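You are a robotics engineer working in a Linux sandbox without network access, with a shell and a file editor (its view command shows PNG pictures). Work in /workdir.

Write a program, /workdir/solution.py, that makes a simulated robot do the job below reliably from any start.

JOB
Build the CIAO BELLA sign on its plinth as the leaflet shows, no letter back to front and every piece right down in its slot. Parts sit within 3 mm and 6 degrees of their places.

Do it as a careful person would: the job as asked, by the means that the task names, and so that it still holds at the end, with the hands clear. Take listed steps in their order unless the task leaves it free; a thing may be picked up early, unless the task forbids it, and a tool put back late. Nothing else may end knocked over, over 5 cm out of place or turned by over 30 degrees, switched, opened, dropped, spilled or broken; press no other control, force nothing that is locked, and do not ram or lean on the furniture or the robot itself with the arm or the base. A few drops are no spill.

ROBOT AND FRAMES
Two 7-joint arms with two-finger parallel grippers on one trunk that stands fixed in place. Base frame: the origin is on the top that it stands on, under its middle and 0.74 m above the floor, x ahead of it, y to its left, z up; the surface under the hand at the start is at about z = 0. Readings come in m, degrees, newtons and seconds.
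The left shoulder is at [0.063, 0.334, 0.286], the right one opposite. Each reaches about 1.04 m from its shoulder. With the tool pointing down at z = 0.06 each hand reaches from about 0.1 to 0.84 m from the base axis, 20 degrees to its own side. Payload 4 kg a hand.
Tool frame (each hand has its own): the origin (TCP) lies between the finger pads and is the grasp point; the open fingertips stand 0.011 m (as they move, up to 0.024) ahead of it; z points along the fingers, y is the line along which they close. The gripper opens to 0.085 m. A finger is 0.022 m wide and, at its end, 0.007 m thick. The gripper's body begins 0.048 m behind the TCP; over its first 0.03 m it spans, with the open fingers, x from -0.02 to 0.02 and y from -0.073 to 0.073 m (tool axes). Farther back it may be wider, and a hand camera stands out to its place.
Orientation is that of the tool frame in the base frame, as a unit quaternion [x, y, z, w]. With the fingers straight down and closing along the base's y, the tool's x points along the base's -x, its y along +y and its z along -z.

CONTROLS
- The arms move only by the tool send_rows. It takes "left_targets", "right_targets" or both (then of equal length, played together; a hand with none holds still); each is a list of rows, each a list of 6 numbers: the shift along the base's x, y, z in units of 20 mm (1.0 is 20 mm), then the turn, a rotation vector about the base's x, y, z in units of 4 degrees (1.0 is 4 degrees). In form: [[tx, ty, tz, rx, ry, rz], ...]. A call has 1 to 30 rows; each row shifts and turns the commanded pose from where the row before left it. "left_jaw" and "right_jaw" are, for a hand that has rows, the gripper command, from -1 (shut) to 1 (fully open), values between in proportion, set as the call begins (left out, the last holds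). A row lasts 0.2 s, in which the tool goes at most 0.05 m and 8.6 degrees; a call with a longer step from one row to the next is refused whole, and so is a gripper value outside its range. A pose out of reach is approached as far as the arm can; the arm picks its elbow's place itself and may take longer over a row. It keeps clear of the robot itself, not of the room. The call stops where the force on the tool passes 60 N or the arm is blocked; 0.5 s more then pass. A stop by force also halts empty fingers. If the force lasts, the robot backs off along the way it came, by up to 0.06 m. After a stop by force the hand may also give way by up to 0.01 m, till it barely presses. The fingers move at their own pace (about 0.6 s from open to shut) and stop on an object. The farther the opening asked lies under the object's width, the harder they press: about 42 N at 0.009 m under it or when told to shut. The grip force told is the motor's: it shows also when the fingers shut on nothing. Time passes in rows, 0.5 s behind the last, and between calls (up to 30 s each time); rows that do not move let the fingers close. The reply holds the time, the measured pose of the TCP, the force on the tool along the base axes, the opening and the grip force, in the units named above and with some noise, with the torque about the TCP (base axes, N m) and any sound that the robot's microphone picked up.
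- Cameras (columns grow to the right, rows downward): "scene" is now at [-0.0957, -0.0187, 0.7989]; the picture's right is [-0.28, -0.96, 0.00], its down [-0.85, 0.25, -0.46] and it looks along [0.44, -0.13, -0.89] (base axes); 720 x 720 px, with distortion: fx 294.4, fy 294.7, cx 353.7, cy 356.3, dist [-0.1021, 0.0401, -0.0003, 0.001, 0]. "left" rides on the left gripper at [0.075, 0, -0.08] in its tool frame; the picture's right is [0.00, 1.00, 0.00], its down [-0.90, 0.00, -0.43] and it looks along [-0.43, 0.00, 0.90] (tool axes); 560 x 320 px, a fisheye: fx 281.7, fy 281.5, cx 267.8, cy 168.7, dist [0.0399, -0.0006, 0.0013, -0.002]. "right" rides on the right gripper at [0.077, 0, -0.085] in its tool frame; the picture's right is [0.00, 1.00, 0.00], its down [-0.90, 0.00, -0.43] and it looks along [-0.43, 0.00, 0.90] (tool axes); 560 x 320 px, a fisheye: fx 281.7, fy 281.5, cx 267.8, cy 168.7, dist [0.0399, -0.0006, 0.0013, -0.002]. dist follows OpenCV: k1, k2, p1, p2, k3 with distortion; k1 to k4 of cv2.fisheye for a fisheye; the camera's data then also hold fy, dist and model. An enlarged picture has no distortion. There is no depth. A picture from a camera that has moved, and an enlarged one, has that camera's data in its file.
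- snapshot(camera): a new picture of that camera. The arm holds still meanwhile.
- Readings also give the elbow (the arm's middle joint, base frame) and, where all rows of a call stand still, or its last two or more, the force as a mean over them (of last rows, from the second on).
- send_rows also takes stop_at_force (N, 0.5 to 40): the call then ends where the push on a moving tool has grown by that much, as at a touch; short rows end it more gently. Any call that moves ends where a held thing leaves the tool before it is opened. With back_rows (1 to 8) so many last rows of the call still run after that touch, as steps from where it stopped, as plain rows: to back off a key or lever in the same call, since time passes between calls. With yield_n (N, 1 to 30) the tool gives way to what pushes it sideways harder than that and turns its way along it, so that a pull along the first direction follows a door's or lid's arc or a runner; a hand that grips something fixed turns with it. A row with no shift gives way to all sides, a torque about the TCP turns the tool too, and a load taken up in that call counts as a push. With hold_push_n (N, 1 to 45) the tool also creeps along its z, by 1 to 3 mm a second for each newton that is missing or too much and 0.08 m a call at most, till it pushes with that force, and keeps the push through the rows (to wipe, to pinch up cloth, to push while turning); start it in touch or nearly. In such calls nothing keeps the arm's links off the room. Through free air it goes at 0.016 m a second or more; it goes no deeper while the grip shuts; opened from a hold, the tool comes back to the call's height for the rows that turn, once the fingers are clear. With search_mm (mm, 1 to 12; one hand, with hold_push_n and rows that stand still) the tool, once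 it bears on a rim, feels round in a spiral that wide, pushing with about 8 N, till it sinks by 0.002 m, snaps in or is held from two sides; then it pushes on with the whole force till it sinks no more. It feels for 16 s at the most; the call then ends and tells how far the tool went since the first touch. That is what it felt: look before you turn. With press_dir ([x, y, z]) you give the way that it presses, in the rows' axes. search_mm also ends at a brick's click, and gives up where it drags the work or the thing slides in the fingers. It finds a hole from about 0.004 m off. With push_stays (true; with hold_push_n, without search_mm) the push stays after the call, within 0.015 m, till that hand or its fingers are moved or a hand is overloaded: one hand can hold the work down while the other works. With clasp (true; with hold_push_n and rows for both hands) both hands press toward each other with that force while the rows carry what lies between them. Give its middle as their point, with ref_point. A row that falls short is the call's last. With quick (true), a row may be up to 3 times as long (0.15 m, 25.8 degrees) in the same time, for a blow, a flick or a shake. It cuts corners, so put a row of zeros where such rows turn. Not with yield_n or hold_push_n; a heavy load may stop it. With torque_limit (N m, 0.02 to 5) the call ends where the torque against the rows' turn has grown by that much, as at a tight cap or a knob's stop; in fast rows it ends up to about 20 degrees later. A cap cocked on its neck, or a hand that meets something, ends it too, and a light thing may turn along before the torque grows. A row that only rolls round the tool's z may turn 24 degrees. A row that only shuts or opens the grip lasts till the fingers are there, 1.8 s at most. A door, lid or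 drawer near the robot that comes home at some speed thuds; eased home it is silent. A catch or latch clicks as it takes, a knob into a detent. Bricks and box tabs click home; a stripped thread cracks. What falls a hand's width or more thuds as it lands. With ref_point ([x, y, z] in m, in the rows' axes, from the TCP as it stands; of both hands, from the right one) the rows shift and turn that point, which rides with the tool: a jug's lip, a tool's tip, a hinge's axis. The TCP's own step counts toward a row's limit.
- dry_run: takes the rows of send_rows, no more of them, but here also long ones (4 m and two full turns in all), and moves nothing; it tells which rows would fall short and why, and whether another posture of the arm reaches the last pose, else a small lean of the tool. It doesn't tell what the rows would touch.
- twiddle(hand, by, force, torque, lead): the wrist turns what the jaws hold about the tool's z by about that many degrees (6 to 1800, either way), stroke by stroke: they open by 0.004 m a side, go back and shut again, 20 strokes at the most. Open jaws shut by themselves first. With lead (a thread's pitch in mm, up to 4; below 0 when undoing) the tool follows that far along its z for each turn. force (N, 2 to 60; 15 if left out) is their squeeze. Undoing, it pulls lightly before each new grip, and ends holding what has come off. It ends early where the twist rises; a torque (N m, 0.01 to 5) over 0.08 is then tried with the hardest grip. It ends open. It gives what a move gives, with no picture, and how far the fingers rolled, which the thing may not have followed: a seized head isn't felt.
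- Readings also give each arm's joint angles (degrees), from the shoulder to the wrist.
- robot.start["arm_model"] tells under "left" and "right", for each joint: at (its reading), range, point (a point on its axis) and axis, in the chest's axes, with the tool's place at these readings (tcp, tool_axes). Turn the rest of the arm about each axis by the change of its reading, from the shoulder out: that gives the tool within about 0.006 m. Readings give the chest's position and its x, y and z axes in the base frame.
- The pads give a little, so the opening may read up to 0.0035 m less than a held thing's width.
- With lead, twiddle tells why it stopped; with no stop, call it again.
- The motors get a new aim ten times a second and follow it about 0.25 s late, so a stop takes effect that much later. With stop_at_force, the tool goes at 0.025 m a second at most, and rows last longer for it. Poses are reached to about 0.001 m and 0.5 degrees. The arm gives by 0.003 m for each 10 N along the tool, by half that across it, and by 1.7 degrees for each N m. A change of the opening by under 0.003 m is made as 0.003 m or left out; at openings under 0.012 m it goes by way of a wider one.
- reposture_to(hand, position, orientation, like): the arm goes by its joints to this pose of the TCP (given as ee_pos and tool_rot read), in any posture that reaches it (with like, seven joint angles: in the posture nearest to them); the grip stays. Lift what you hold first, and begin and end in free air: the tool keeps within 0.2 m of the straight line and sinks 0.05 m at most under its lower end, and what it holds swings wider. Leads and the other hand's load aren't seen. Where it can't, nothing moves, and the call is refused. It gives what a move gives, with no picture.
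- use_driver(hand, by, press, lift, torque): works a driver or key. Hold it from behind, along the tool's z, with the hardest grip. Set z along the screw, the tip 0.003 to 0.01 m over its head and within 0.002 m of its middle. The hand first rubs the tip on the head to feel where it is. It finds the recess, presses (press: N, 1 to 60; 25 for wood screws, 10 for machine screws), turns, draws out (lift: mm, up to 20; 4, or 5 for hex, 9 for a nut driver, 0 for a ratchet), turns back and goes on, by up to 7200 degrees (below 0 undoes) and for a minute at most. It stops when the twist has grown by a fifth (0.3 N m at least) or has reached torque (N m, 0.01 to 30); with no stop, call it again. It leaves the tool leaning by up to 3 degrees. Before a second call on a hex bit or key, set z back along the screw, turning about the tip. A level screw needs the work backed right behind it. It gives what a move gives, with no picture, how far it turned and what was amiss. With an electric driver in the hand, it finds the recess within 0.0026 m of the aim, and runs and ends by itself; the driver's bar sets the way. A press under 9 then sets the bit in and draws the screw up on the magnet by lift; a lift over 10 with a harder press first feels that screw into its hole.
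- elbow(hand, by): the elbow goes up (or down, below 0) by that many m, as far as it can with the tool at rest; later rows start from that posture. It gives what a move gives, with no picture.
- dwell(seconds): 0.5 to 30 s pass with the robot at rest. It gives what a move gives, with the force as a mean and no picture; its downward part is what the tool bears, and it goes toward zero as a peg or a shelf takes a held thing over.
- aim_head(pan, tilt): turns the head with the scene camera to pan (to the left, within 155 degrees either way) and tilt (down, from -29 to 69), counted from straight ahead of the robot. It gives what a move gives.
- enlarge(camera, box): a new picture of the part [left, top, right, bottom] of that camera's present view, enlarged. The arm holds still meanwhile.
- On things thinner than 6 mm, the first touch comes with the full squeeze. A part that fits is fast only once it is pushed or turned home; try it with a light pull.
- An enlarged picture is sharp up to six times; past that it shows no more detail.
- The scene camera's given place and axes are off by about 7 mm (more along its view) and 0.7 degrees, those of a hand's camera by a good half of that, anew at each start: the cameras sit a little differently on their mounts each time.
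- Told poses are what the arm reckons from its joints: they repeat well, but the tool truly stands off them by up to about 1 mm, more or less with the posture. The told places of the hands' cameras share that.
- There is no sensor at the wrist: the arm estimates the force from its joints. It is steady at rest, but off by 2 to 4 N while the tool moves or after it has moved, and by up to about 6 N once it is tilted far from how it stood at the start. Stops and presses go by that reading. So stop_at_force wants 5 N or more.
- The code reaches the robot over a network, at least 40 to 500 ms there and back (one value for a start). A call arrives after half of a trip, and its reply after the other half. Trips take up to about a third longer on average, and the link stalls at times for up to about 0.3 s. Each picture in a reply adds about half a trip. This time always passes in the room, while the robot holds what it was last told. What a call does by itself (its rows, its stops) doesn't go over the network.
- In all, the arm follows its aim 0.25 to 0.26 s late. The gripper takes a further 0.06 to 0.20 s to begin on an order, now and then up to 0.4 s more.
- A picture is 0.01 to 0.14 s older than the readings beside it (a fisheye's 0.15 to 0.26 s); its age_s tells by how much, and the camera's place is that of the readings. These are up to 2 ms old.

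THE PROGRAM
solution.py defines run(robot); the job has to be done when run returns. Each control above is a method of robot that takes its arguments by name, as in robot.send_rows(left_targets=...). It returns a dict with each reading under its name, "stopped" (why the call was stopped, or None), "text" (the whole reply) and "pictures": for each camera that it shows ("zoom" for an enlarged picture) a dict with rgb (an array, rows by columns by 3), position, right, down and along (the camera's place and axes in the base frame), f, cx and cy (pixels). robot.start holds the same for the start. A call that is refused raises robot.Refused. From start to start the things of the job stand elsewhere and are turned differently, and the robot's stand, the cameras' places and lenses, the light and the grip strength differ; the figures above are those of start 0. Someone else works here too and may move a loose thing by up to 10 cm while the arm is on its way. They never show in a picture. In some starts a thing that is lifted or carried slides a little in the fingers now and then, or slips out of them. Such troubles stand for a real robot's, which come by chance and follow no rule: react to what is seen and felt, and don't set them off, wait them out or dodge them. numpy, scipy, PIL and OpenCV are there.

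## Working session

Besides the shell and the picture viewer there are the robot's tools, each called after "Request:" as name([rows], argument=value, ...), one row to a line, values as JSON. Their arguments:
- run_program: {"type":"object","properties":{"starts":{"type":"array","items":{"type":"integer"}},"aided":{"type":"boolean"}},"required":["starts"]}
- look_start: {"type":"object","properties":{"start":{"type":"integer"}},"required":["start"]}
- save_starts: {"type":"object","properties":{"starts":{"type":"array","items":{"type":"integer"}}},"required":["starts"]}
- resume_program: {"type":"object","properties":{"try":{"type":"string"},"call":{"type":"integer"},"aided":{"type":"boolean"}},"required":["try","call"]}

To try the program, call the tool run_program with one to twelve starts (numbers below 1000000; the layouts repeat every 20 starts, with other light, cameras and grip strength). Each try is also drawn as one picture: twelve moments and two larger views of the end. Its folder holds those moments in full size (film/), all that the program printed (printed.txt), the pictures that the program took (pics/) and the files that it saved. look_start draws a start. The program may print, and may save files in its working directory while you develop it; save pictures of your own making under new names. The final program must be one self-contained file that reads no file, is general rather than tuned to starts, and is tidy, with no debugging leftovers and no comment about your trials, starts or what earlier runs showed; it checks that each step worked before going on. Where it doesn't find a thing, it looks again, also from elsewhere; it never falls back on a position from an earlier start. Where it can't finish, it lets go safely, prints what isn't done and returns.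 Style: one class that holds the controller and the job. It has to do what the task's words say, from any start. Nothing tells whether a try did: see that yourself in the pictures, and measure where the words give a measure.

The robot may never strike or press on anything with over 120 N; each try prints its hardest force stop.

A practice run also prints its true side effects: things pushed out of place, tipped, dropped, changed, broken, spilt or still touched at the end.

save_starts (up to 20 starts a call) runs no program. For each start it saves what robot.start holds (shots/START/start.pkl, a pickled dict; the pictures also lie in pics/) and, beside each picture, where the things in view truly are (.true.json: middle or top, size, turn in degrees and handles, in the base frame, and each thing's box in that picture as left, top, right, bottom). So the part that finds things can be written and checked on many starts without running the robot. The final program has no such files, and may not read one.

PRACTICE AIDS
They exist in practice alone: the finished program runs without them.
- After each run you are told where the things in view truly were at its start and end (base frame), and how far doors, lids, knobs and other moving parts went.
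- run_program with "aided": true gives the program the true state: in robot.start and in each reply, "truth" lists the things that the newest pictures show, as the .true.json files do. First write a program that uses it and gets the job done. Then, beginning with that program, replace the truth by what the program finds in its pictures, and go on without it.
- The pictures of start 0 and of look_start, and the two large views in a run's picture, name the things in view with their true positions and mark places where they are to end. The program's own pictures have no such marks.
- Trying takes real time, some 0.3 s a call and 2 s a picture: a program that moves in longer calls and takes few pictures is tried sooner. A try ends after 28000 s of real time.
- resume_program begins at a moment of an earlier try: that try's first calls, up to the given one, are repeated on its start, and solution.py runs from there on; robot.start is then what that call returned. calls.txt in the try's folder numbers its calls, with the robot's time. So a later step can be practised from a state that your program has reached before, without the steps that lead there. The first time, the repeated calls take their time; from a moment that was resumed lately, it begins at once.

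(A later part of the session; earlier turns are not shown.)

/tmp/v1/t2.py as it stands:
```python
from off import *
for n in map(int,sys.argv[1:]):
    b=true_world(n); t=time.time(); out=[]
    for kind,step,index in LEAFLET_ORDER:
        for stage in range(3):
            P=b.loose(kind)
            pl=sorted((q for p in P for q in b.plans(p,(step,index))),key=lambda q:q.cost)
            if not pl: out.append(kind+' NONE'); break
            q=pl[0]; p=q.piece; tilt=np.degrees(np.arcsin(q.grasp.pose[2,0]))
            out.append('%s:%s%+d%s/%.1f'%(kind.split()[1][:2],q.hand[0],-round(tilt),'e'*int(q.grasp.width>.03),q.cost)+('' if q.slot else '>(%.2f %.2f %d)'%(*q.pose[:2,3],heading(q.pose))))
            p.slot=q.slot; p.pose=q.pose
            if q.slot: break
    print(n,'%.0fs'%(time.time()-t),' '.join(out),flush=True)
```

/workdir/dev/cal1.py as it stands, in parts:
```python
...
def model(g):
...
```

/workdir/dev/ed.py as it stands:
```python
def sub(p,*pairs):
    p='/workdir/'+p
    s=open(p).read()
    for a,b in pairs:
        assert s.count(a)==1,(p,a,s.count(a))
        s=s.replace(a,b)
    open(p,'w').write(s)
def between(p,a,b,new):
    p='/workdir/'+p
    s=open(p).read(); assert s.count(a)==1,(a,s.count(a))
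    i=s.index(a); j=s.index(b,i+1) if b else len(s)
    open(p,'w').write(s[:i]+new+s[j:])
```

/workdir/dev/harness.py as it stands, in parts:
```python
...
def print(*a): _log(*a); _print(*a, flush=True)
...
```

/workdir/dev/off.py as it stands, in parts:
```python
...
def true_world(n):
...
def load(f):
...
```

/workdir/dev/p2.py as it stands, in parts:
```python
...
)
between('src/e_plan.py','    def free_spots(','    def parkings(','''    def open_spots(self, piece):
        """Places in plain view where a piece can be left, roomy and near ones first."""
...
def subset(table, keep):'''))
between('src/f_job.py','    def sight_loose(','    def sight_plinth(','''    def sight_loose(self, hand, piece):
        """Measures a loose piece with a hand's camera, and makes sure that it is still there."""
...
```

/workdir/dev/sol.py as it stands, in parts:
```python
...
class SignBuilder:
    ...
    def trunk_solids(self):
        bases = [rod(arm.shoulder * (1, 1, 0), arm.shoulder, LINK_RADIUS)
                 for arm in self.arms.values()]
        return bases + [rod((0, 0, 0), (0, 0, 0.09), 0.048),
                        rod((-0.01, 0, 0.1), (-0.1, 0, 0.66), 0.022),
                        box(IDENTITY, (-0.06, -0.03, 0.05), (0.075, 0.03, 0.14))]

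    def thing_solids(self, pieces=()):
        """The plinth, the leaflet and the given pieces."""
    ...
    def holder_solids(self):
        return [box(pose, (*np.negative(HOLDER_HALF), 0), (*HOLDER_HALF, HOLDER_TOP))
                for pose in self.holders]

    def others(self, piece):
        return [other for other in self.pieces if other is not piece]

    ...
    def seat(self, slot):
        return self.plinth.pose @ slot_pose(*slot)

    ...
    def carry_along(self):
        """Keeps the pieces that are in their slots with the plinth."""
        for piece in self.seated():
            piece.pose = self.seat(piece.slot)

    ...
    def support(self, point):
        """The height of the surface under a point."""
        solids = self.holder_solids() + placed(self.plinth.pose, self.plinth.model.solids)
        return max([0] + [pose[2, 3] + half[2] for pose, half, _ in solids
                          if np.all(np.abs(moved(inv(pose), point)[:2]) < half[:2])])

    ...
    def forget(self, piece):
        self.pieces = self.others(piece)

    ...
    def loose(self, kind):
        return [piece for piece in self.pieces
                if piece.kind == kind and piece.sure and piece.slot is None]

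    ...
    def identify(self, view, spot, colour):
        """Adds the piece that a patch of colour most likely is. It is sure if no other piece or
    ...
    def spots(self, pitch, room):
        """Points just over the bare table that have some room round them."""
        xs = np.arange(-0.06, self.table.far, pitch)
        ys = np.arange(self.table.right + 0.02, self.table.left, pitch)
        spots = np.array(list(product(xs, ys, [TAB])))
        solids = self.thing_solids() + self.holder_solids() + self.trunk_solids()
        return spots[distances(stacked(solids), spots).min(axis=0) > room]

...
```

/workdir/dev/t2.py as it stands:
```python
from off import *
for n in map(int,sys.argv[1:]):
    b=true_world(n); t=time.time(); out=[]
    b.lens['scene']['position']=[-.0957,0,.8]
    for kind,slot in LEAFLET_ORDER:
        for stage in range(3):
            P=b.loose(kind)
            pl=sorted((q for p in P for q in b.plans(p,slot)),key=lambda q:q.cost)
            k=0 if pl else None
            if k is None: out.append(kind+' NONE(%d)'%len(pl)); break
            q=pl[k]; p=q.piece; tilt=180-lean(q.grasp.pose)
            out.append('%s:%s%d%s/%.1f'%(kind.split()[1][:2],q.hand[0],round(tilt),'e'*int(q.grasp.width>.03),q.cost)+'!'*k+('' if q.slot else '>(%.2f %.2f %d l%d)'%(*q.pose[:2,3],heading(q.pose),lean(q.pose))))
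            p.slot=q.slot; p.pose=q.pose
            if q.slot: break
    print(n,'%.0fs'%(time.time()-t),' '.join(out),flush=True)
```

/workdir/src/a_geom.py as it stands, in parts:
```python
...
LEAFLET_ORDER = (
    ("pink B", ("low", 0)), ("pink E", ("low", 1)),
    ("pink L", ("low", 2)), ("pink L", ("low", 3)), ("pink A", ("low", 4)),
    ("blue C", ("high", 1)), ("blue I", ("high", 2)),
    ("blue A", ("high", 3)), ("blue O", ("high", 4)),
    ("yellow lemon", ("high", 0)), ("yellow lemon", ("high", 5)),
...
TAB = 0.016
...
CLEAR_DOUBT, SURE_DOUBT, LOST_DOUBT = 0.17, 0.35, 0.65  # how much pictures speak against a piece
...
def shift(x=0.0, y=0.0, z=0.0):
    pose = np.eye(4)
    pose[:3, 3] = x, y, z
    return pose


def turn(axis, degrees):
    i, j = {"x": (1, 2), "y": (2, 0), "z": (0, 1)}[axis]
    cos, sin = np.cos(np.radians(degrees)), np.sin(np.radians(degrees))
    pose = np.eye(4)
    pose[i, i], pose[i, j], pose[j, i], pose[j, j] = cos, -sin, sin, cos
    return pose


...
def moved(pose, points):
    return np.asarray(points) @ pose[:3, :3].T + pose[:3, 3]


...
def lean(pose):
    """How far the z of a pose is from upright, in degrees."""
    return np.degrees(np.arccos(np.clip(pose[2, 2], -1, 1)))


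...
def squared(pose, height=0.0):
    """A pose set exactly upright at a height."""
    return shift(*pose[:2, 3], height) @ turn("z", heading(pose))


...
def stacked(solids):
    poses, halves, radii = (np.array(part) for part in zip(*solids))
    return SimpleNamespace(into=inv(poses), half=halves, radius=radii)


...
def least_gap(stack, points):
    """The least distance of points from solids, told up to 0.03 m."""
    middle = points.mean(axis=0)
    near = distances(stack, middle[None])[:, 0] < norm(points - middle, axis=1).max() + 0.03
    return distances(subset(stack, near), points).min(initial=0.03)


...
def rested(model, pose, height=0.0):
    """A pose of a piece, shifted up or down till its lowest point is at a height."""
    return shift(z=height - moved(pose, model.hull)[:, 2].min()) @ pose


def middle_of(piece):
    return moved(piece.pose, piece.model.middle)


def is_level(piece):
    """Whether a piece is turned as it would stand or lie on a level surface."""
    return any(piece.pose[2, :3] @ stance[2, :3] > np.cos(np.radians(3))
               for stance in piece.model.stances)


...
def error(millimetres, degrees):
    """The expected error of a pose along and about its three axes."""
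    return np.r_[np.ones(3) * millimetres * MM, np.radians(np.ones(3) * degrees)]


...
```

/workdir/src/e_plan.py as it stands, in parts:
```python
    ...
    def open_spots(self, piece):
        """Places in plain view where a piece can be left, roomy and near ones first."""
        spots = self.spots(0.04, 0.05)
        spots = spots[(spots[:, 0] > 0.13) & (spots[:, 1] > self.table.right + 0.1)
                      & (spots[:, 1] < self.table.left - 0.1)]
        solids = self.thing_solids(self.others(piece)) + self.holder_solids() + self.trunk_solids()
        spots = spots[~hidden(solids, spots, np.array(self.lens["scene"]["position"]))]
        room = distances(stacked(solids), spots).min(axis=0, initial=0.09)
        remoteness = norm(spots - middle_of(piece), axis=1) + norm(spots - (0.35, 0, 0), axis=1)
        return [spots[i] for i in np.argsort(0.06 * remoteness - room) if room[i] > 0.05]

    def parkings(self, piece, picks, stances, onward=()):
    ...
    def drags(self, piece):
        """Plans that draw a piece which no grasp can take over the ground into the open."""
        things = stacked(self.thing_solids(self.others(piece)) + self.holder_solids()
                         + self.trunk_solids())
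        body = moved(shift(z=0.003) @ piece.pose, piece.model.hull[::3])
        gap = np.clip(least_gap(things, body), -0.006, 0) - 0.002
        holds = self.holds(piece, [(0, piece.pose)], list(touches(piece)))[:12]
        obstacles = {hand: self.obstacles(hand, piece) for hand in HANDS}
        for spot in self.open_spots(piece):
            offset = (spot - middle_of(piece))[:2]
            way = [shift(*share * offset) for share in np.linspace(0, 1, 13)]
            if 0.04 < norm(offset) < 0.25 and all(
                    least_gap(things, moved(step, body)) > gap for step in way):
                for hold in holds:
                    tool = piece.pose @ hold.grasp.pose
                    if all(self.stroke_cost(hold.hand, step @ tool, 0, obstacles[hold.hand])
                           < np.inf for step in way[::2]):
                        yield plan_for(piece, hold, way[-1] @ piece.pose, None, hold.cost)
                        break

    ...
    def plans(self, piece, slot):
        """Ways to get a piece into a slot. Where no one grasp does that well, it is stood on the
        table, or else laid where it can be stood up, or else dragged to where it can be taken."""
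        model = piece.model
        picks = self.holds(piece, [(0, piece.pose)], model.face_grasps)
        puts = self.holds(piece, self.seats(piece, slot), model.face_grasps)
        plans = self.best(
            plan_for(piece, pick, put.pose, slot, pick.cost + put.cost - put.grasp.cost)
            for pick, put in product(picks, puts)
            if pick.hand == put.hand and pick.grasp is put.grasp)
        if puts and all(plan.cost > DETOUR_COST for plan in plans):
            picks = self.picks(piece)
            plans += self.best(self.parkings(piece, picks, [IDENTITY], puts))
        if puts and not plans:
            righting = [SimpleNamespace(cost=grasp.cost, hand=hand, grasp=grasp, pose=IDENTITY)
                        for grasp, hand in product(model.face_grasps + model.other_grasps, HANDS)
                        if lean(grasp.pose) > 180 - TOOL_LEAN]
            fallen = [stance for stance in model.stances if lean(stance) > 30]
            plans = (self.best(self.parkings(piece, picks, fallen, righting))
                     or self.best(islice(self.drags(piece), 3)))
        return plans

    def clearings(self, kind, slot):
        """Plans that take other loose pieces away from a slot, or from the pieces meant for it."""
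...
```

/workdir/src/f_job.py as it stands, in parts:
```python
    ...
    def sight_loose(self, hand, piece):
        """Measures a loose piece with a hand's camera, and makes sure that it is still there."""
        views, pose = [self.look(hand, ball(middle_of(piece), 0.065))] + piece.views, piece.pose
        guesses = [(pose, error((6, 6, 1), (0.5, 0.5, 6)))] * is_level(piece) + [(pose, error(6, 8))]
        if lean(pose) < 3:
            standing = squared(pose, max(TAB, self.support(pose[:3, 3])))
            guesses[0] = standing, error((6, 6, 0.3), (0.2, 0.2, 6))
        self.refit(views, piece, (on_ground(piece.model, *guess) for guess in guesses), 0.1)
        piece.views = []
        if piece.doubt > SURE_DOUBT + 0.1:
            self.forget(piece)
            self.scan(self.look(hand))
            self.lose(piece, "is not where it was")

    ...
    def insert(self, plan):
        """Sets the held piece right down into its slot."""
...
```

```bash
cd /workdir && python - <<'E'
import re,glob
import numpy as np
D=[]
for f in glob.glob('runs/01[345]*/log.txt'):
    L=open(f).read().split('\n')
    for a,b in zip(L,L[1:]):
        if 'APPROACH True' in a:
            m=re.search(r'(?:loose|forget) (\w+ \w+) .* l([\d.]+)\) d([\d.]+)',b); l=float(re.search(r' l([\d.]+)\)',a).group(1))
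            if m: D.append((float(m.group(3)),l,m.group(1),f[5:16]))
u=sorted(d for d in D if d[1]<5); print(len(u),np.percentile([d[0] for d in u],[50,90,99]),u[-10:])
print([d[:3] for d in sorted(d for d in D if d[1]>=5)])
E
cd dev; (python t2.py 0 1 2 3 4 5 6 7 8 9 > /tmp/a.txt &  python t2.py 10 11 12 13 14 15 16 17 18 19 > /tmp/b.txt; wait); cat /tmp/a.txt /tmp/b.txt | cut -c1-330
```

```text
202 [0.08   0.159  1.2206] [(0.19, 0.1, 'yellow lemon', '013_start1/'), (0.2, 0.1, 'yellow lemon', '013_start3/'), (0.22, 0.3, 'blue I', '015_start11'), (0.26, 0.0, 'yellow lemon', '013_start6/'), (0.26, 0.1, 'yellow lemon', '013_start6/'), (0.27, 0.1, 'blue I', '015_start8/'), (0.29, 0.2, 'yellow lemon', '014_start14'), (1.23, 0.2, 'pink A', '015_start5/'), (1.28, 0.2, 'pink A', '015_start7/'), (1.41, 0.3, 'pink A', '015_start7/')]
[(0.02, 20.1, 'blue C'), (0.02, 90.0, 'pink B'), (0.03, 19.1, 'blue O'), (0.03, 102.8, 'pink L'), (0.04, 90.7, 'blue C'), (0.05, 8.0, 'blue O'), (0.05, 14.3, 'blue O'), (0.07, 91.8, 'yellow lemon'), (0.08, 10.0, 'blue O'), (0.08, 90.0, 'pink A'), (0.08, 101.2, 'pink L'), (0.09, 90.0, 'blue C'), (0.1, 90.5, 'blue C'), (0.11, 89.9, 'pink A'), (0.12, 90.0, 'blue C'), (0.12, 122.4, 'pink B'), (0.15, 96.8, 'pink L'), (0.16, 90.8, 'pink B'), (0.16, 127.4, 'pink B'), (0.17, 90.8, 'blue O'), (0.21, 78.3, 'blue O'), (0.22, 93.8, 'blue O'), (0.22, 94.1, 'blue O'), (0.22, 125.1, 'blue C'), (0.23, 90.4, 'blue O'), (0.24, 95.4, 'pink B'), (0.25, 95.1, 'blue O'), (0.26, 93.8, 'pink B'), (0.26, 95.1, 'pink B'), (0.27, 90.3, 'blue C'), (0.27, 90.4, 'blue C'), (0.28, 86.4, 'blue O'), (0.3, 8.8, 'yellow lemon'), (0.3, 98.3, 'pink L'), (0.31, 13.2, 'blue A'), (0.36, 128.7, 'pink B'), (0.38, 88.1, 'pink L'), (0.38, 93.8, 'pink L'), (0.38, 125.5, 'pink B'), (0.4, 89.7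, 'blue C'), (0.4, 95.8, 'pink L'), (0.44, 91.0, 'pink L'), (0.44, 123.2, 'pink B'), (0.51, 94.0, 'blue O'), (0.51, 94.5, 'blue O'), (0.51, 94.6, 'blue O'), (0.52, 92.9, 'blue O'), (0.52, 94.4, 'blue O'), (0.67, 96.9, 'pink L'), (0.7, 126.4, 'blue C'), (0.73, 126.2, 'blue C')]
0 32s B:r12/3.2 E:l0/1.4 L:l0/1.6 L:r32/4.7>(0.14 -0.13 29 l0) L:l0/1.5 A:r0/5.6>(0.42 -0.57 -90 l0) A:r12/3.4 C:l0/1.1 I:r22/2.3 A:l0/1.4 O:r0/1.4 le:r0/1.2 le:r0/1.1
1 37s B:r52/5.8>(0.42 -0.34 -59 l0) B:r0/1.6 E:r0/2.4 L:l0/1.7 L:r0/2.0 A:r32/5.2>(0.42 -0.34 -90 l0) A:r0/1.9 C:r12/1.7 I:l12/2.3 A:l42/5.8>(0.38 0.42 -59 l0) A:l0/1.2 O:r32/4.1 le:l0/1.1 le:r0/1.3
2 26s B:r0/1.8 E:r0/1.8 L:r0/1.3 L:l0/1.6 A:r0/2.0 C:l0/1.0 I:r0/1.6 A:l0/1.8 O:r12/1.9 le:l0/1.2 le:r0/1.8
3 31s B:r0/1.6 E:r0/1.3 L:l0/1.5 L:r0/2.0 A:r12/3.5 C:l0/1.0 I:r0/1.0 A:r0/1.3 O:r0/1.2 le:r12/1.6 le:r42/3.7
4 54s B:r52/5.4>(0.38 -0.35 90 l0) B:r0/1.6 E:l22/5.1>(0.34 0.21 119 l0) E:l0/1.4 L:l0/1.7 L:r0/2.0 A:r32/6.1>(0.38 -0.35 -59 l0) A:l12/3.1 C:r0/1.4 I:r42/6.5>(0.38 -0.35 -90 l0) I:r0/1.1 A:l42/5.9>(0.26 0.25 -149 l0) A:r0/1.3 O:l52/4.8>(0.22 0.33 -59 l0) O:r0/1.5 le:l0/1.2 le:r0/1.4
5 37s B:l0/2.2 E:l0/2.1 L:l0/1.3 L:r0/1.3 A:r0/1.5 C:l0/0.9 I:l0/1.3 A:l0/1.4 O:l0/1.8 le:l0/1.3 le:r12/2.1
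6 37s B:r0/1.9 E:l0/1.4 L:l0/1.6 L:r0/4.9>(0.50 0.14 0 l0) L:l0/1.9 A:r0/5.8>(0.42 -0.34 -59 l0) A:l12/3.4 C:r0/1.0 I:r0/1.8 A:r0/1.8 O:r0/1.8 le:r0/1.2 le:r45e/6.8>(0.42 -0.46 0 l0) le:r0/1.5
7 36s B:l12/4.3 E:r12/4.6>(0.42 0.13 29 l0) E:l0/1.3 L:r0/2.0 L:r0/2.5 A:r12/3.7 C:r0/1.5 I:r32/3.4 A:l32/3.8 O:l42/5.1>(0.22 0.25 -90 l0) O:r0/1.3 le:l0/1.1 le:l0/1.7
8 29s B:l12/3.9 E:l22/4.1 L:r0/1.6 L:l0/2.1 A:l0/1.7 C:l0/0.9 I:l0/1.1 A:l0/1.1 O:l0/1.1 le:l0/1.4 le:l22/1.6
9 35s B:r0/2.2 E:r0/1.7 L:r0/1.3 L:l0/1.6 A:r0/1.9 C:l0/1.0 I:r0/1.8 A:r12/1.9 O:r0/1.4 le:r0/1.2 le:r0/1.2
10 28s B:r0/1.6 E:r0/1.5 L:r0/1.4 L:l0/2.1 A:r0/2.3 C:r0/1.2 I:r0/1.1 A:r12/1.9 O:r0/1.4 le:l0/1.0 le:r12/1.7
11 36s B:l0/2.2 E:r0/1.7 L:r0/1.4 L:r12/4.0 A:r0/1.3 C:r12/2.1 I:l0/1.3 A:l32/3.5 O:l45e/5.5>(0.22 0.31 -59 l0) O:r0/1.4 le:l0/1.2 le:r0/1.1
12 28s B:r52/5.8>(0.38 -0.25 -90 l0) B:r0/1.6 E:l0/1.9 L:l0/1.4 L:l0/1.5 A:l12/3.1 C:l0/0.9 I:l12/1.9 A:l0/1.6 O:l0/1.8 le:l52/3.0 le:r55e/8.6>(0.46 -0.17 29 l0) le:r0/0.9
13 29s B:l0/2.5 E:l22/4.1 L:l0/1.5 L:l0/1.8 A:r0/2.1 C:l0/1.5 I:l0/1.2 A:l0/1.6 O:l0/2.1 le:l0/1.1 le:l0/1.1
14 61s B:r32/4.6>(0.42 -0.36 -59 l0) B:r0/1.5 E:r12/4.3>(0.14 0.16 119 l0) E:r0/1.4 L:r0/2.0 L:l12/3.4 A:r12/4.1 C:r0/1.2 I:r32/3.5 A:l55/6.9>(0.26 0.20 -120 l0) A:r0/1.2 O:l52/4.8>(0.22 0.20 -120 l0) O:r0/1.5 le:l0/0.9 le:r52/3.8
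15 48s B:l0/2.3 E:l52/6.8>(0.14 0.19 119 l0) E:r0/1.5 L:l0/1.6 L:l0/2.4 A:r0/2.0 C:l22/2.3 I:l0/1.3 A:l22/2.3 O:l22/3.3 le:l0/0.9 le:r0/0.9
16 26s B:l12/3.6 E:l22/4.5 L:r0/1.6 L:l0/2.3 A:r0/1.7 C:l0/1.4 I:l0/1.1 A:l0/1.3 O:l0/1.8 le:l0/1.1 le:l0/1.1
17 30s B:l0/2.2 E:r0/2.5 L:l0/1.6 L:l0/2.2 A:r0/2.6 C:l0/1.7 I:l0/1.3 A:l0/2.1 O:r12/2.0 le:l0/0.9 le:l0/1.2
18 29s B:l0/3.5 E:l0/1.9 L:l0/1.4 L:l0/1.5 A:r0/2.1 C:l0/0.9 I:l0/1.3 A:l0/1.4 O:l0/1.7 le:r0/1.5 le:l42/5.0>(0.14 0.19 119 l0) le:r0/1.2
19 40s B:r0/2.4 E:l0/1.5 L:r0/1.3 L:l0/1.6 A:r0/1.9 C:l0/1.0 I:r0/1.8 A:l0/1.3 O:l0/1.5 le:r0/1.3 le:r42/3.2
```

```bash
cd /workdir && cat > dev/p3.py <<'E'
from ed import *
sub('src/f_job.py',
('''        guesses = [(pose, error((6, 6, 1), (0.5, 0.5, 6)))] * is_level(piece) + [(pose, error(6, 8))]
        if lean(pose) < 3:
            standing = squared(pose, max(TAB, self.support(pose[:3, 3])))
            guesses[0] = standing, error((6, 6, 0.3), (0.2, 0.2, 6))
''','''        guesses = [(pose, error(6, 8))]
        if lean(pose) < 3:
            standing = squared(pose, max(TAB, self.support(pose[:3, 3])))
            guesses.insert(0, (standing, error((6, 6, 0.3), (0.2, 0.2, 6))))
        elif is_level(piece):
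            guesses.insert(0, (pose, error((6, 6, 1), (0.5, 0.5, 6))))
'''),
('''        if piece.doubt > SURE_DOUBT + 0.1:''','''        if piece.doubt > (LOST_DOUBT if lean(piece.pose) < 3 else SURE_DOUBT):'''))
sub('src/e_plan.py',('if lean(stance) > 30]','if lean(stance) > 60]'))
E
cd dev && python p3.py && cd .. && ./build.sh && cat > dev/t19.py <<'E'
# planner coverage for dropped pieces
from off import *
import random
for seed in range(int(sys.argv[1]),int(sys.argv[2])):
    R=np.random.default_rng(seed); n=seed%20
    b=true_world(n); b.lens['scene']['position']=[-.0957,0,.8]
    k=R.integers(0,11)
    for kind,slot in LEAFLET_ORDER[:k]:
        b.loose(kind)[0].slot=slot
    b.carry_along()
    kind,slot=LEAFLET_ORDER[k]; p=b.loose(kind)[0]
    things=stacked(b.thing_solids(b.others(p))+b.holder_solids()+b.trunk_solids())
    a,c=middle_of(p),b.seat(slot)[:3,3]
    while True:
        at=a+(c-a)*R.random()+R.normal(0,.05,3)
        S=p.model.stances
        st=S[R.integers(0,2)] if R.random()<.5 else S[R.integers(2,len(S))]
        if lean(st)<60 and R.random()<.8: continue
        pose=rested(p.model,shift(*at[:2])@turn('z',R.random()*360)@st@shift(*-p.model.middle),b.support(at))
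        if least_gap(things,moved(shift(z=.002)@pose,p.model.hull))>0: break
    p.pose=pose; out=['%d L%d %s l%d at %s:'%(seed,n,kind,lean(pose),(middle_of(p)*1e3).round())]; t=time.time()
    for stage in range(7):
        pl=sorted((q for q in b.plans(p,slot)),key=lambda q:q.cost) or list(islice(b.clearings(kind,slot),1))
        if not pl: out.append('NONE'); break
        q=pl[0]; tilt=180-lean(q.grasp.pose); m=q.piece
        out.append('%s%s%d%s/%.1f'%('' if m is p else '['+m.kind+']',q.hand[0],round(tilt),'DRAG' if q.grasp.width==0 else 'e'*int(q.grasp.width>.03),q.cost)+('' if q.slot else '>(%.2f %.2f l%d)'%(*q.pose[:2,3],lean(q.pose))))
        m.slot=q.slot; m.pose=q.pose if q.slot else rested(m.model,q.pose)
        if q.slot: break
    else: out.append('LOOP')
    print(' '.join(out),'%.0fs'%(time.time()-t),flush=True)
E
cd dev; (timeout 560 python t19.py 0 40 > /tmp/a.txt &  timeout 560 python t19.py 40 80 > /tmp/b.txt; wait); cat /tmp/a.txt /tmp/b.txt | cut -c1-230
```

```text
0 L0 yellow lemon l51 at [ 454. -453.   37.]: r55/6.9>(0.54 -0.53 l0) r0/1.5 5s
1 L1 blue C l90 at [303.  20. 101.]: l45e/7.4>(0.42 -0.34 l0) r0/1.3 4s
2 L2 yellow lemon l102 at [ 210. -231.   24.]: l90/7.4>(0.14 -0.14 l87) r52/5.3>(0.14 0.17 l0) r0/1.2 14s
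3 L3 blue O l94 at [328. 187.  45.]: r52/4.4 3s
4 L4 blue A l106 at [289. -87. 109.]: l90/9.9>(0.27 0.27 l106) l55/6.8>(0.50 0.29 l0) l0/1.4 9s
5 L5 blue A l90 at [375. 498.   9.]: l55e/10.0>(0.50 0.27 l0) l0/1.2 5s
6 L6 pink A l90 at [ 180. -523.    9.]: r80DRAG/1.4>(0.11 -0.65 l90) r45e/9.8>(0.38 -0.10 l0) l12/2.8 8s
7 L7 yellow lemon l102 at [374. -16.  24.]: l90/6.9>(0.38 0.18 l87) l32/4.9>(0.42 0.13 l0) l0/1.4 13s
8 L8 blue A l90 at [371. 543.  31.]: l45e/7.4>(0.42 -0.09 l0) l0/1.2 9s
9 L9 pink A l51 at [ 277. -336.   40.]: l55/15.9>(0.50 -0.35 l0) r0/9.9 6s
10 L10 blue O l90 at [231. 190.   9.]: r35e/7.0>(0.22 0.16 l0) r0/1.2 9s
11 L11 pink E l90 at [208. 312.   9.]: r90e/10.7>(0.11 0.19 l90) r45e/7.3>(0.14 -0.09 l0) l0/1.4 21s
12 L12 blue I l101 at [ 192. -145.   19.]: r135/7.8>(0.29 -0.27 l101) l55/15.6>(0.26 -0.25 l0) l0/1.3 12s
13 L13 yellow lemon l87 at [136.  22.  26.]: r90/7.9>(0.13 0.10 l87) l40/6.7>(0.14 -0.08 l0) l0/1.1 14s
14 L14 pink E l96 at [274.  69. 114.]: l42/5.7>(0.38 0.00 l0) r0/1.3 4s
15 L15 yellow lemon l180 at [328. 280.  28.]: l180DRAG/0.9>(0.38 0.35 l180) l180DRAG/0.4>(0.42 0.39 l180) l180DRAG/0.4>(0.42 0.43 l180) l180DRAG/0.4>(0.46 0.43 l180) l135/8.2>(0.43 0.45 l102) l52/5.5>(0.50 0.51 l0) l0/1.6 48s
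16 L16 blue C l90 at [336. 498.   9.]: l45e/7.5>(0.54 -0.05 l0) l0/1.4 34s
17 L17 blue O l94 at [308. 354.  45.]: l135/8.2>(0.42 0.31 l94) l40/6.6>(0.54 0.42 l0) l0/1.6 10s
18 L18 yellow lemon l0 at [456. 103.  44.]: l0/0.9 3s
19 L19 blue I l101 at [356. -84. 111.]: r55/16.5>(0.14 -0.11 l0) l0/9.1 14s
20 L0 yellow lemon l90 at [ 434. -224.    9.]: r90e/10.8>(0.47 0.05 l90) l45e/7.0>(0.46 0.03 l0) l0/1.1 17s
21 L1 pink L l90 at [271. 117. 101.]: l45e/6.4>(0.42 -0.26 l0) r0/1.3 7s
22 L2 blue O l94 at [249. 196.  23.]: r90/8.2>(0.14 0.16 l94) l52/7.3>(0.14 -0.07 l0) l0/1.2 9s
23 L3 pink B l180 at [ 384. -532.   54.]: l135/9.2>(0.26 -0.50 l95) r40/7.4>(0.26 -0.61 l0) r0/1.6 6s
24 L4 pink A l180 at [ 182. -346.   54.]: r135/8.2>(0.48 -0.40 l106) r55/8.8>(0.50 -0.43 l0) r12/2.9 8s
25 L5 blue C l90 at [342. 170. 101.]: l45e/7.1>(0.50 0.27 l0) l0/1.0 5s
26 L6 yellow lemon l180 at [ 152. -375.   28.]: r135/8.7>(0.43 -0.44 l102) r55/6.5>(0.58 -0.46 l0) r0/1.4 11s
27 L7 pink B l180 at [216. -90.  58.]: l180DRAG/0.5>(0.14 -0.11 l180) l135/9.4>(0.48 0.14 l99) l42/6.4>(0.42 0.13 l0) l0/1.3 21s
28 L8 blue A l90 at [206. 613.   9.]: l45e/7.4>(0.18 0.67 l0) l0/1.2 8s
29 L9 yellow lemon l90 at [219. -42.   9.]: l90e/9.7>(0.14 -0.14 l90) r45e/7.5>(0.14 0.09 l0) r0/1.1 19s
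30 L10 pink E l180 at [195.  90.  32.]: l135/9.0>(0.42 0.17 l96) l40/7.0>(0.58 0.24 l0) l0/1.7 8s
31 L11 blue I l90 at [ 332. -254.   31.]: l90/10.0>(0.18 -0.24 l90) r45e/7.4>(0.50 -0.33 l0) r0/1.4 14s
32 L12 yellow lemon l51 at [205. -79.  37.]: l52/3.2 6s
33 L13 yellow lemon l102 at [182. -62.  24.]: r90/8.1>(0.13 0.10 l87) l40/6.7>(0.14 -0.08 l0) l0/1.1 17s
34 L14 pink B l180 at [234. -68.  58.]: r180DRAG/0.4>(0.14 -0.08 l180) r135/8.9>(0.35 0.26 l99) l40/6.8>(0.54 0.24 l0) l0/1.6 10s
35 L15 pink E l0 at [224. 144.  48.]: r0/1.4 1s
36 L16 pink A l180 at [293. -78.  54.]: r135/8.0>(0.46 -0.14 l106) r55/14.9>(0.54 -0.13 l0) r0/1.7 13s
37 L17 pink E l90 at [161. 171.   9.]: r90/9.8>(0.14 0.17 l90) l45e/7.7>(0.46 -0.22 l0) r0/1.5 18s
38 L18 pink L l90 at [ 255. -112.   35.]: l90/9.1>(0.14 -0.12 l90) l90/9.9>(0.14 -0.12 l90) l90/9.9>(0.14 -0.12 l90) l90/9.9>(0.14 -0.12 l90) l90/9.9>(0.14 -0.12 l90) l90/9.9>(0.14 -0.12 l90) l90/9.9>(0.14 -0.12 l90) LOOP 39s
39 L19 yellow lemon l87 at [213. 178.  26.]: l32/5.0>(0.14 -0.11 l0) l0/1.3 6s
40 L0 blue I l180 at [ 170. -383.   32.]: r155DRAG/2.1>(0.18 -0.29 l180) l155DRAG/1.7>(0.14 -0.21 l180) l135/9.9>(0.11 -0.15 l101) l55/8.1>(0.14 -0.13 l0) l0/1.2 21s
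41 L1 blue A l106 at [341. 174.  17.]: l135/8.0>(0.40 0.39 l106) l55/14.8>(0.46 0.46 l0) l0/1.4 9s
42 L2 pink B l90 at [ 370. -284.    9.]: l90e/10.9>(0.46 -0.16 l90) r45e/7.5>(0.46 -0.11 l0) l0/1.5 9s
43 L3 blue C l97 at [290. 111.  43.]: r55/10.1>(0.46 0.27 l0) l0/1.3 3s
44 L4 blue A l106 at [220. 280.  17.]: l55/7.1>(0.50 0.29 l0) l0/1.4 3s
45 L5 yellow lemon l180 at [201. 257.  28.]: l135/10.7>(0.12 -0.10 l102) l55/8.4>(0.14 0.11 l0) r0/1.1 11s
46 L6 blue C l90 at [329.  93.  31.]: r35e/6.7>(0.18 0.14 l0) r0/1.1 4s
47 L7 pink E l90 at [122. -37.   9.]: l90/10.1>(0.42 0.10 l90) l45e/7.5>(0.50 0.17 l0) l0/1.5 12s
48 L8 pink E l90 at [285. 488.  31.]: l90e/11.0>(0.42 -0.06 l90) r45e/7.6>(0.50 -0.09 l0) r0/2.0 10s
49 L9 pink B l99 at [272. -42.  46.]: r99DRAG/0.5>(0.15 -0.04 l99) l99DRAG/0.4>(0.15 -0.08 l99) l90/8.4>(0.18 0.08 l99) l40/7.0>(0.14 -0.11 l0) l0/1.3 17s
50 L10 blue O l90 at [185. 208.   9.]: r90e/9.8>(0.19 0.14 l90) r45e/7.8>(0.30 0.20 l0) r0/1.3 13s
51 L11 pink A l90 at [ 381. -227.   31.]: r90/10.0>(0.52 -0.30 l90) r45e/7.3>(0.58 -0.41 l0) r0/1.6 8s
52 L12 yellow lemon l90 at [156. 412.   9.]: l97DRAG/2.0>(0.21 0.41 l90) r45e/8.0>(0.22 0.35 l0) r0/1.9 37s
53 L13 blue O l90 at [255. 394.  31.]: l35e/8.9>(0.46 0.36 l0) l0/1.2 6s
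54 L14 pink L l90 at [295. 124.   9.]: r90/9.9>(0.14 0.19 l90) l45e/8.0>(0.42 0.28 l0) l0/1.7 12s
55 L15 yellow lemon l102 at [354. 419.  24.]: l55/7.4>(0.50 0.43 l0) l0/1.5 6s
56 L16 pink A l90 at [ 415. -143.    9.]: r45e/7.4>(0.54 -0.17 l0) r0/1.7 11s
57 L17 pink B l90 at [306. -59. 101.]: l45e/7.7>(0.46 -0.22 l0) r0/1.6 5s
58 L18 blue C l90 at [367. 258.  31.]: r90/10.1>(0.12 0.14 l90) l45e/7.5>(0.14 -0.09 l0) l0/1.1 13s
59 L19 blue O l94 at [435. 233.  45.]: r42/4.3 5s
60 L0 pink E l90 at [327. -27. 101.]: r35e/7.1>(0.46 0.03 l0) r0/1.4 6s
61 L1 pink A l90 at [ 282. -280.   31.]: l90e/10.3>(0.39 -0.26 l90) r45e/16.0>(0.50 -0.26 l0) r0/2.0 8s
62 L2 pink A l90 at [ 228. -318.    9.]: l45e/16.2>(0.46 -0.19 l0) l0/9.7 7s
63 L3 blue C l90 at [415.  45.   9.]: l45e/8.1>(0.54 0.23 l0) l0/1.4 5s
64 L4 blue C l90 at [166. 267.   9.]: r90/10.1>(0.31 0.21 l90) l45e/7.2>(0.50 0.29 l0) l0/1.2 9s
65 L5 pink E l90 at [348. 120. 101.]: r35e/7.3>(0.14 0.11 l0) r0/1.4 6s
66 L6 yellow lemon l90 at [133.  -5.   9.]: r90/10.1>(0.13 0.12 l90) r45e/7.8>(0.18 0.18 l0) r0/2.0 17s
67 L7 blue O l90 at [198. 238.   9.]: l45e/7.5>(0.42 0.13 l0) r0/1.2 7s
68 L8 blue C l51 at [352. 394. 131.]: l0/0.7 2s
69 L9 pink B l99 at [ 293. -209.   46.]: l99DRAG/2.7>(0.15 -0.16 l99) r135/9.8>(0.20 -0.30 l99) r40/7.7>(0.50 -0.35 l0) r0/1.7 63s
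70 L10 blue A l90 at [322. 291.   9.]: r90e/10.0>(0.24 0.19 l90) l45e/15.6>(0.42 0.20 l0) l0/1.3 12s
71 L11 yellow lemon l90 at [176.  44.   9.]: r45e/7.6>(0.14 -0.17 l0) l0/1.2 9s
72 L12 yellow lemon l90 at [241. 303.   9.]: r90e/10.0>(0.14 0.14 l90) l45e/7.7>(0.14 -0.17 l0) l0/1.2 30s
73 L13 yellow lemon l87 at [195.  81.  26.]: l55/7.0>(0.14 -0.08 l0) l0/1.1 6s
74 L14 pink L l90 at [ 305. -340.   31.]: r90/9.3>(0.44 -0.41 l90) r45e/7.7>(0.50 -0.48 l0) r0/1.9 9s
75 L15 blue A l180 at [257. 433.  54.]: l135/7.8>(0.43 0.53 l106) l55/6.5>(0.54 0.47 l0) l0/1.4 9s
76 L16 blue I l180 at [261.  29.  32.]: r135/8.5>(0.44 -0.14 l101) r55/6.5>(0.54 -0.13 l0) l0/1.5 16s
77 L17 pink B l99 at [164.  98.  20.]: r55/9.6>(0.46 -0.22 l0) r0/1.6 5s
78 L18 blue O l94 at [318. -67. 115.]: r42/3.6 2s
79 L19 pink E l90 at [357. 181.  31.]: r90e/8.9>(0.14 0.20 l90) l45e/7.6>(0.14 -0.11 l0) l0/1.5 11s
```

```bash
cd /workdir && cat > dev/p4.py <<'E'
from ed import *
sub('src/e_plan.py',
('''        remoteness = norm(spots - middle_of(piece), axis=1) + norm(spots - (0.35, 0, 0), axis=1)
        return [spots[i] for i in np.argsort(0.06 * remoteness - room) if room[i] > 0.05]
''','''        way = norm((spots - middle_of(piece))[:, :2], axis=1)
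        cost = 0.06 * (way + norm(spots - (0.35, 0, 0), axis=1)) + 0.03 * (spots[:, 0] < 0.2) - room
        return [spots[i] for i in np.argsort(cost) if room[i] > 0.05 and way[i] > 0.04]
'''),
('''            if 0.04 < norm(offset) < 0.25 and all(
                    least_gap(things, moved(step, body)) > gap for step in way):
''','''            if norm(offset) < 0.25 and all(least_gap(things, moved(step, body)) > gap
                                           for step in way):
'''),
('''        """Places in plain view where a piece can be left, roomy and near ones first."""''','''        """New places in plain view where a piece can be left, roomy and near ones first."""'''))
E
cd dev && python p4.py && cd .. && ./build.sh && cat > dev/t20.py <<'E'
from off import *
import glob
def pc(p): return '%s%s (%s) l%.0f d%.2f s%.2f'%(p.kind.split()[1],'' if p.sure else '?',(middle_of(p)*1e3).round(),lean(p.pose),p.doubt,p.shown)
for d in sys.argv[1:]:
  for f in sorted(glob.glob(d+'/dbg/*ident.pkl')):
    b,m=load(f); old=m.piece; b.forget(old); n=list(b.pieces); t=time.time()
    b.identify(m.views[0],*m.args)
    new=[p for p in b.pieces if not any(p is o for o in n)]
    print(f[12:-10],m.views[0].camera[0],m.views[0].call,pc(old),'->',*[pc(p)+' level'*is_level(p) for p in new],'%.0fs'%(time.time()-t),flush=True)
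E
cd dev; (timeout 560 python t20.py ../runs/015_start5 ../runs/015_start10 ../runs/015_start8 > /tmp/a.txt &  timeout 560 python t20.py ../runs/015_start11 ../runs/015_start7 > /tmp/b.txt; wait); cat /tmp/a.txt /tmp/b.txt | cut -c1-230; grep -h TRUTH ../runs/015_start{5,10,11,7}/log.txt | cut -c1-120
```

```text
start5/dbg/031 s 77 B? ([284. 244.  31.]) l122 d0.42 s1.00 -> B? ([284. 244.  31.]) l122 d0.42 s1.00 23s
start5/dbg/035 r 80 I? ([ 311. -229.   44.]) l89 d0.31 s0.97 -> A? ([ 312. -225.   39.]) l107 d0.22 s0.97 level 14s
start5/dbg/038 l 84 B? ([284. 243.  35.]) l122 d0.39 s1.00 -> B? ([284. 243.  35.]) l122 d0.39 s1.00 25s
start5/dbg/041 l 90 B ([283. 242.  35.]) l122 d0.11 s1.00 -> B ([283. 242.  35.]) l122 d0.11 s1.00 23s
start5/dbg/084 s 170 A? ([155. 111.  47.]) l1 d0.24 s0.40 -> E? ([146. 109.  22.]) l96 d0.07 s0.30 level 6s
start5/dbg/091 r 179 A? ([120.  99.   8.]) l90 d0.65 s0.88 -> A? ([120.  99.   8.]) l89 d0.64 s0.90 level 25s
start5/dbg/096 s 188 B? ([125. 100.  71.]) l86 d0.18 s1.00 -> E? ([146. 109.  22.]) l96 d0.09 s1.00 level 6s
start5/dbg/099 l 190 B ([148. 107.  17.]) l95 d0.23 s1.00 -> B ([148. 112.  21.]) l96 d0.20 s1.00 level 25s
start5/dbg/229 s 450 C? ([341. 113. 126.]) l20 d0.15 s0.99 -> C? ([341. 113. 126.]) l20 d0.15 s0.99 21s
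start5/dbg/233 r 453 C? ([ 311. -227.   43.]) l102 d0.25 s0.98 -> A? ([ 311. -224.   39.]) l106 d0.19 s0.98 level 29s
start5/dbg/235 r 454 O? ([333. 128. 124.]) l0 d0.26 s0.42 -> I? ([332. 123. 125.]) l179 d0.22 s0.35 level 29s
start5/dbg/240 l 466 C ([339. 112. 130.]) l20 d0.19 s0.97 -> C ([339. 112. 130.]) l20 d0.19 s0.97 20s
start10/dbg/021 s 49 lemon? ([411.   1.  45.]) l0 d0.20 s0.56 -> lemon? ([411.   1.  45.]) l0 d0.20 s0.56 level 13s
start10/dbg/121 s 257 C? ([261. 143.  25.]) l125 d0.33 s0.98 -> C? ([261. 143.  25.]) l125 d0.33 s0.98 21s
start10/dbg/126 r 261 C ([258. 135.  32.]) l126 d0.23 s0.97 -> C ([258. 134.  32.]) l126 d0.22 s0.97 22s
start10/dbg/135 s 278 C? ([261. 143.  25.]) l125 d0.34 s0.98 -> C? ([261. 143.  25.]) l125 d0.34 s0.98 21s
start10/dbg/140 r 282 C ([260. 119.  39.]) l126 d0.33 s0.78 -> C ([260. 119.  39.]) l126 d0.32 s0.78 23s
start10/dbg/145 r 289 C? ([260. 140.  53.]) l5 d0.37 s0.98 -> C? ([260. 141.  49.]) l2 d0.25 s0.99 level 22s
start10/dbg/154 l 304 C? ([261. 142.  26.]) l125 d0.35 s0.98 -> C ([261. 142.  26.]) l125 d0.35 s0.98 29s
start10/dbg/157 l 308 C ([260. 142.  28.]) l125 d0.29 s0.97 -> C ([260. 142.  28.]) l125 d0.29 s0.97 29s
start10/dbg/167 s 333 C ([178. -11.   8.]) l90 d0.14 s0.97 -> C ([178. -11.   8.]) l90 d0.13 s0.97 level 4s
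start10/dbg/176 s 353 C ([179. -12.   8.]) l90 d0.13 s0.97 -> C ([179. -12.   8.]) l90 d0.13 s0.97 level 4s
start8/dbg/024 s 52 lemon? ([348. 773.  44.]) l0 d0.12 s0.22 -> lemon? ([348. 773.  44.]) l0 d0.12 s0.22 level 0s
start8/dbg/039 s 87 B ([133.  61.   8.]) l91 d0.10 s1.00 -> B ([133.  61.   8.]) l91 d0.10 s1.00 level 5s
start8/dbg/153 s 328 C ([341. 425. 101.]) l91 d0.18 s0.98 -> C ([341. 425. 101.]) l91 d0.19 s0.98 level 20s
start8/dbg/222 s 461 O ([142.  96.   9.]) l91 d0.20 s0.98 -> O ([142.  96.   9.]) l91 d0.19 s0.98 level 13s
start11/dbg/022 s 52 lemon? ([172. 101.  45.]) l0 d0.17 s0.83 -> lemon? ([172. 101.  45.]) l0 d0.17 s0.83 level 11s
start11/dbg/025 l 54 A? ([151. 445.  52.]) l57 d0.33 s0.93 -> A? ([152. 442.  46.]) l58 d0.29 s0.93 20s
start11/dbg/028 r 56 A? ([ 299. -248.   70.]) l30 d0.26 s0.61 -> A? ([ 300. -239.   62.]) l52 d0.27 s0.65 level 23s
start11/dbg/060 s 133 E ([141. 307.   9.]) l90 d0.09 s1.00 -> E ([141. 307.   9.]) l90 d0.09 s1.00 level 6s
start11/dbg/142 s 254 B? ([ 94. -20.  48.]) l0 d0.17 s0.57 -> E? ([ 93. -21.  22.]) l97 d0.15 s0.49 level 6s
start11/dbg/145 l 256 L ([ 90. -28.  20.]) l97 d0.33 s1.00 -> L ([ 91. -25.  22.]) l97 d0.30 s1.00 level 21s
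start11/dbg/155 s 273 B? ([ 94. -20.  48.]) l0 d0.17 s0.57 -> B? ([ 94. -20.  48.]) l0 d0.17 s0.57 level 1s
start11/dbg/159 l 276 L ([ 90. -28.  20.]) l97 d0.32 s1.00 -> L ([ 91. -25.  22.]) l97 d0.29 s1.00 level 24s
start11/dbg/285 s 523 C ([440. 253.   8.]) l90 d0.18 s0.88 -> C ([440. 253.   8.]) l90 d0.17 s0.88 level 22s
start11/dbg/312 s 570 C ([503. 298.   9.]) l90 d0.14 s0.98 -> C ([503. 298.   9.]) l90 d0.14 s0.98 level 4s
start11/dbg/396 l 742 A? ([379. 233.  48.]) l0 d0.25 s0.28 -> O? ([380. 225.  23.]) l95 d0.15 s0.31 level 5s
start11/dbg/399 r 744 L? ([180. -14.  13.]) l97 d0.60 s1.00 -> L? ([182. -28.  22.]) l97 d0.59 s1.00 level 18s
start11/dbg/402 l 749 O ([378. 230.  26.]) l95 d0.31 s0.61 -> O ([379. 230.  24.]) l95 d0.28 s0.62 level 29s
start11/dbg/413 l 769 O? ([376. 243.  35.]) l158 d0.48 s0.92 -> O? ([382. 224.  22.]) l95 d0.48 s0.88 level 15s
start11/dbg/416 r 771 L? ([180. -14.  13.]) l97 d0.61 s1.00 -> L? ([182. -28.  22.]) l97 d0.60 s1.00 level 17s
start11/dbg/419 l 775 O ([379. 229.  22.]) l94 d0.19 s0.96 -> O ([379. 229.  22.]) l94 d0.14 s0.96 level 5s
start11/dbg/447 l 830 O? ([374. 249.  38.]) l159 d0.46 s0.85 -> O? ([382. 225.  23.]) l95 d0.40 s0.80 level 13s
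start11/dbg/450 r 832 L? ([180. -14.  13.]) l97 d0.60 s1.00 -> L? ([182. -28.  22.]) l97 d0.59 s1.00 level 23s
start11/dbg/453 l 836 O ([379. 228.  22.]) l94 d0.19 s0.96 -> O ([379. 229.  22.]) l94 d0.14 s0.96 level 5s
start7/dbg/054 s 91 E? ([235.  88.  38.]) l96 d0.17 s0.98 -> E ([232.  87.  47.]) l97 d0.17 s0.99 level 6s
start7/dbg/060 l 99 E ([233.  88.  46.]) l96 d0.09 s0.96 -> E ([233.  87.  46.]) l96 d0.04 s0.97 level 6s
start7/dbg/090 s 144 L? ([ 189. -140.  113.]) l40 d0.34 s0.99 -> L? ([ 222. -134.   35.]) l119 d0.29 s0.99 level 20s
start7/dbg/094 r 147 L? ([ 217. -161.   55.]) l104 d0.20 s0.97 -> L ([ 222. -130.   35.]) l118 d0.12 s0.98 level 7s
start7/dbg/096 r 148 E? ([222.  70.  60.]) l119 d0.45 s0.98 -> E? ([231.  93.  48.]) l96 d0.36 s0.99 level 36s
start7/dbg/099 r 154 L ([ 223. -135.   33.]) l119 d0.29 s0.98 -> L ([ 222. -135.   34.]) l119 d0.24 s0.98 level 38s
start7/dbg/155 r 240 A? ([ 285. -431.   65.]) l0 d0.21 s1.00 -> B ([ 286. -428.   68.]) l1 d0.14 s1.00 level 6s
start7/dbg/161 l 249 E? ([233.  74.  53.]) l117 d0.61 s0.96 -> L? ([234.  87.  65.]) l51 d0.50 s0.97 level 29s
start7/dbg/162 l 249 A? ([229. 128.  63.]) l157 d0.84 s0.23 -> A? ([230. 126.  65.]) l51 d0.70 s0.27 level 24s
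start7/dbg/341 s 573 C? ([204. 139.  13.]) l94 d0.33 s0.98 -> C? ([202. 138.  21.]) l98 d0.32 s0.98 level 19s
start7/dbg/346 l 580 E? ([229. 104.  24.]) l169 d0.39 s0.51 -> E? ([235.  85.  64.]) l18 d0.46 s0.94 20s
start7/dbg/347 l 580 C? ([229. 100.  79.]) l36 d0.81 s0.57 -> C? ([228. 103.  80.]) l38 d0.79 s0.62 18s
start7/dbg/350 l 584 L? ([258.  93.  35.]) l90 d0.42 s0.31 -> E? ([225.  76.  67.]) l163 d0.65 s0.26 20s
[76 208s] TRUTH pink b letter [0.28, 0.237, 0.042] 90.0
[187 624s] TRUTH pink b letter [0.154, 0.113, 0.023] -163.0
[379 1124s] TRUTH pink a letter [0.33, -0.283, 0.062] -99.0
[394 1162s] TRUTH
[449 1269s] TRUTH blue c letter [0.337, 0.115, 0.125] -90.0
[80 226s] TRUTH pink b letter [0.343, -0.34, 0.04] -87.0
[256 618s] TRUTH blue c letter [0.258, 0.148, 0.032] 107.0
[277 756s] TRUTH blue c letter [0.258, 0.148, 0.032] 107.0
[297 888s] TRUTH
[331 1058s] TRUTH blue c letter [0.185, -0.016, 0.009] -127.0 blue i letter [0.367, -0.416, 0.046] -86.0
[352 1122s] TRUTH blue c letter [0.185, -0.018, 0.009] -129.0
[461 1399s] TRUTH blue i letter [0.337, -0.081, 0.116] -89.0
[513 1517s] TRUTH blue o letter [0.267, 0.262, 0.062] -120.0
[132 460s] TRUTH pink e letter [0.14, 0.315, 0.009] 172.0
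[272 903s] TRUTH pink l letter [0.101, -0.022, 0.023] -179.0 blue i letter [0.299, -0.225, 0.046] -88.0
[522 1536s] TRUTH blue c letter [0.447, 0.253, 0.009] 94.0
[654 1832s] TRUTH blue i letter [0.314, -0.096, 0.132] -89.0
[739 1970s] TRUTH blue o letter [0.38, 0.222, 0.024] 90.0
[766 2060s] TRUTH pink b letter [0.275, 0.156, 0.05] -90.0 pink l letter [0.182, -0.029, 0.023] 110.0 blue c letter [0.3
[827 2211s] TRUTH pink b letter [0.275, 0.156, 0.05] -90.0 pink l letter [0.182, -0.029, 0.023] 110.0 blue o letter [0.3
[90 286s] TRUTH pink e letter [0.234, 0.079, 0.049] 103.0
[143 531s] TRUTH pink l letter [0.223, -0.127, 0.039] 87.0
[218 854s] TRUTH pink e letter [0.234, 0.079, 0.049] 103.0 pink a letter [0.287, -0.427, 0.062] -94.0
[232 894s] TRUTH pink e letter [0.234, 0.079, 0.049] 103.0 pink a letter [0.287, -0.427, 0.062] -94.0
[247 964s] TRUTH pink e letter [0.234, 0.079, 0.049] 103.0
[572 1701s] TRUTH pink l letter [0.222, -0.117, 0.039] 90.0 blue c letter [0.211, 0.141, 0.022] -165.0
```

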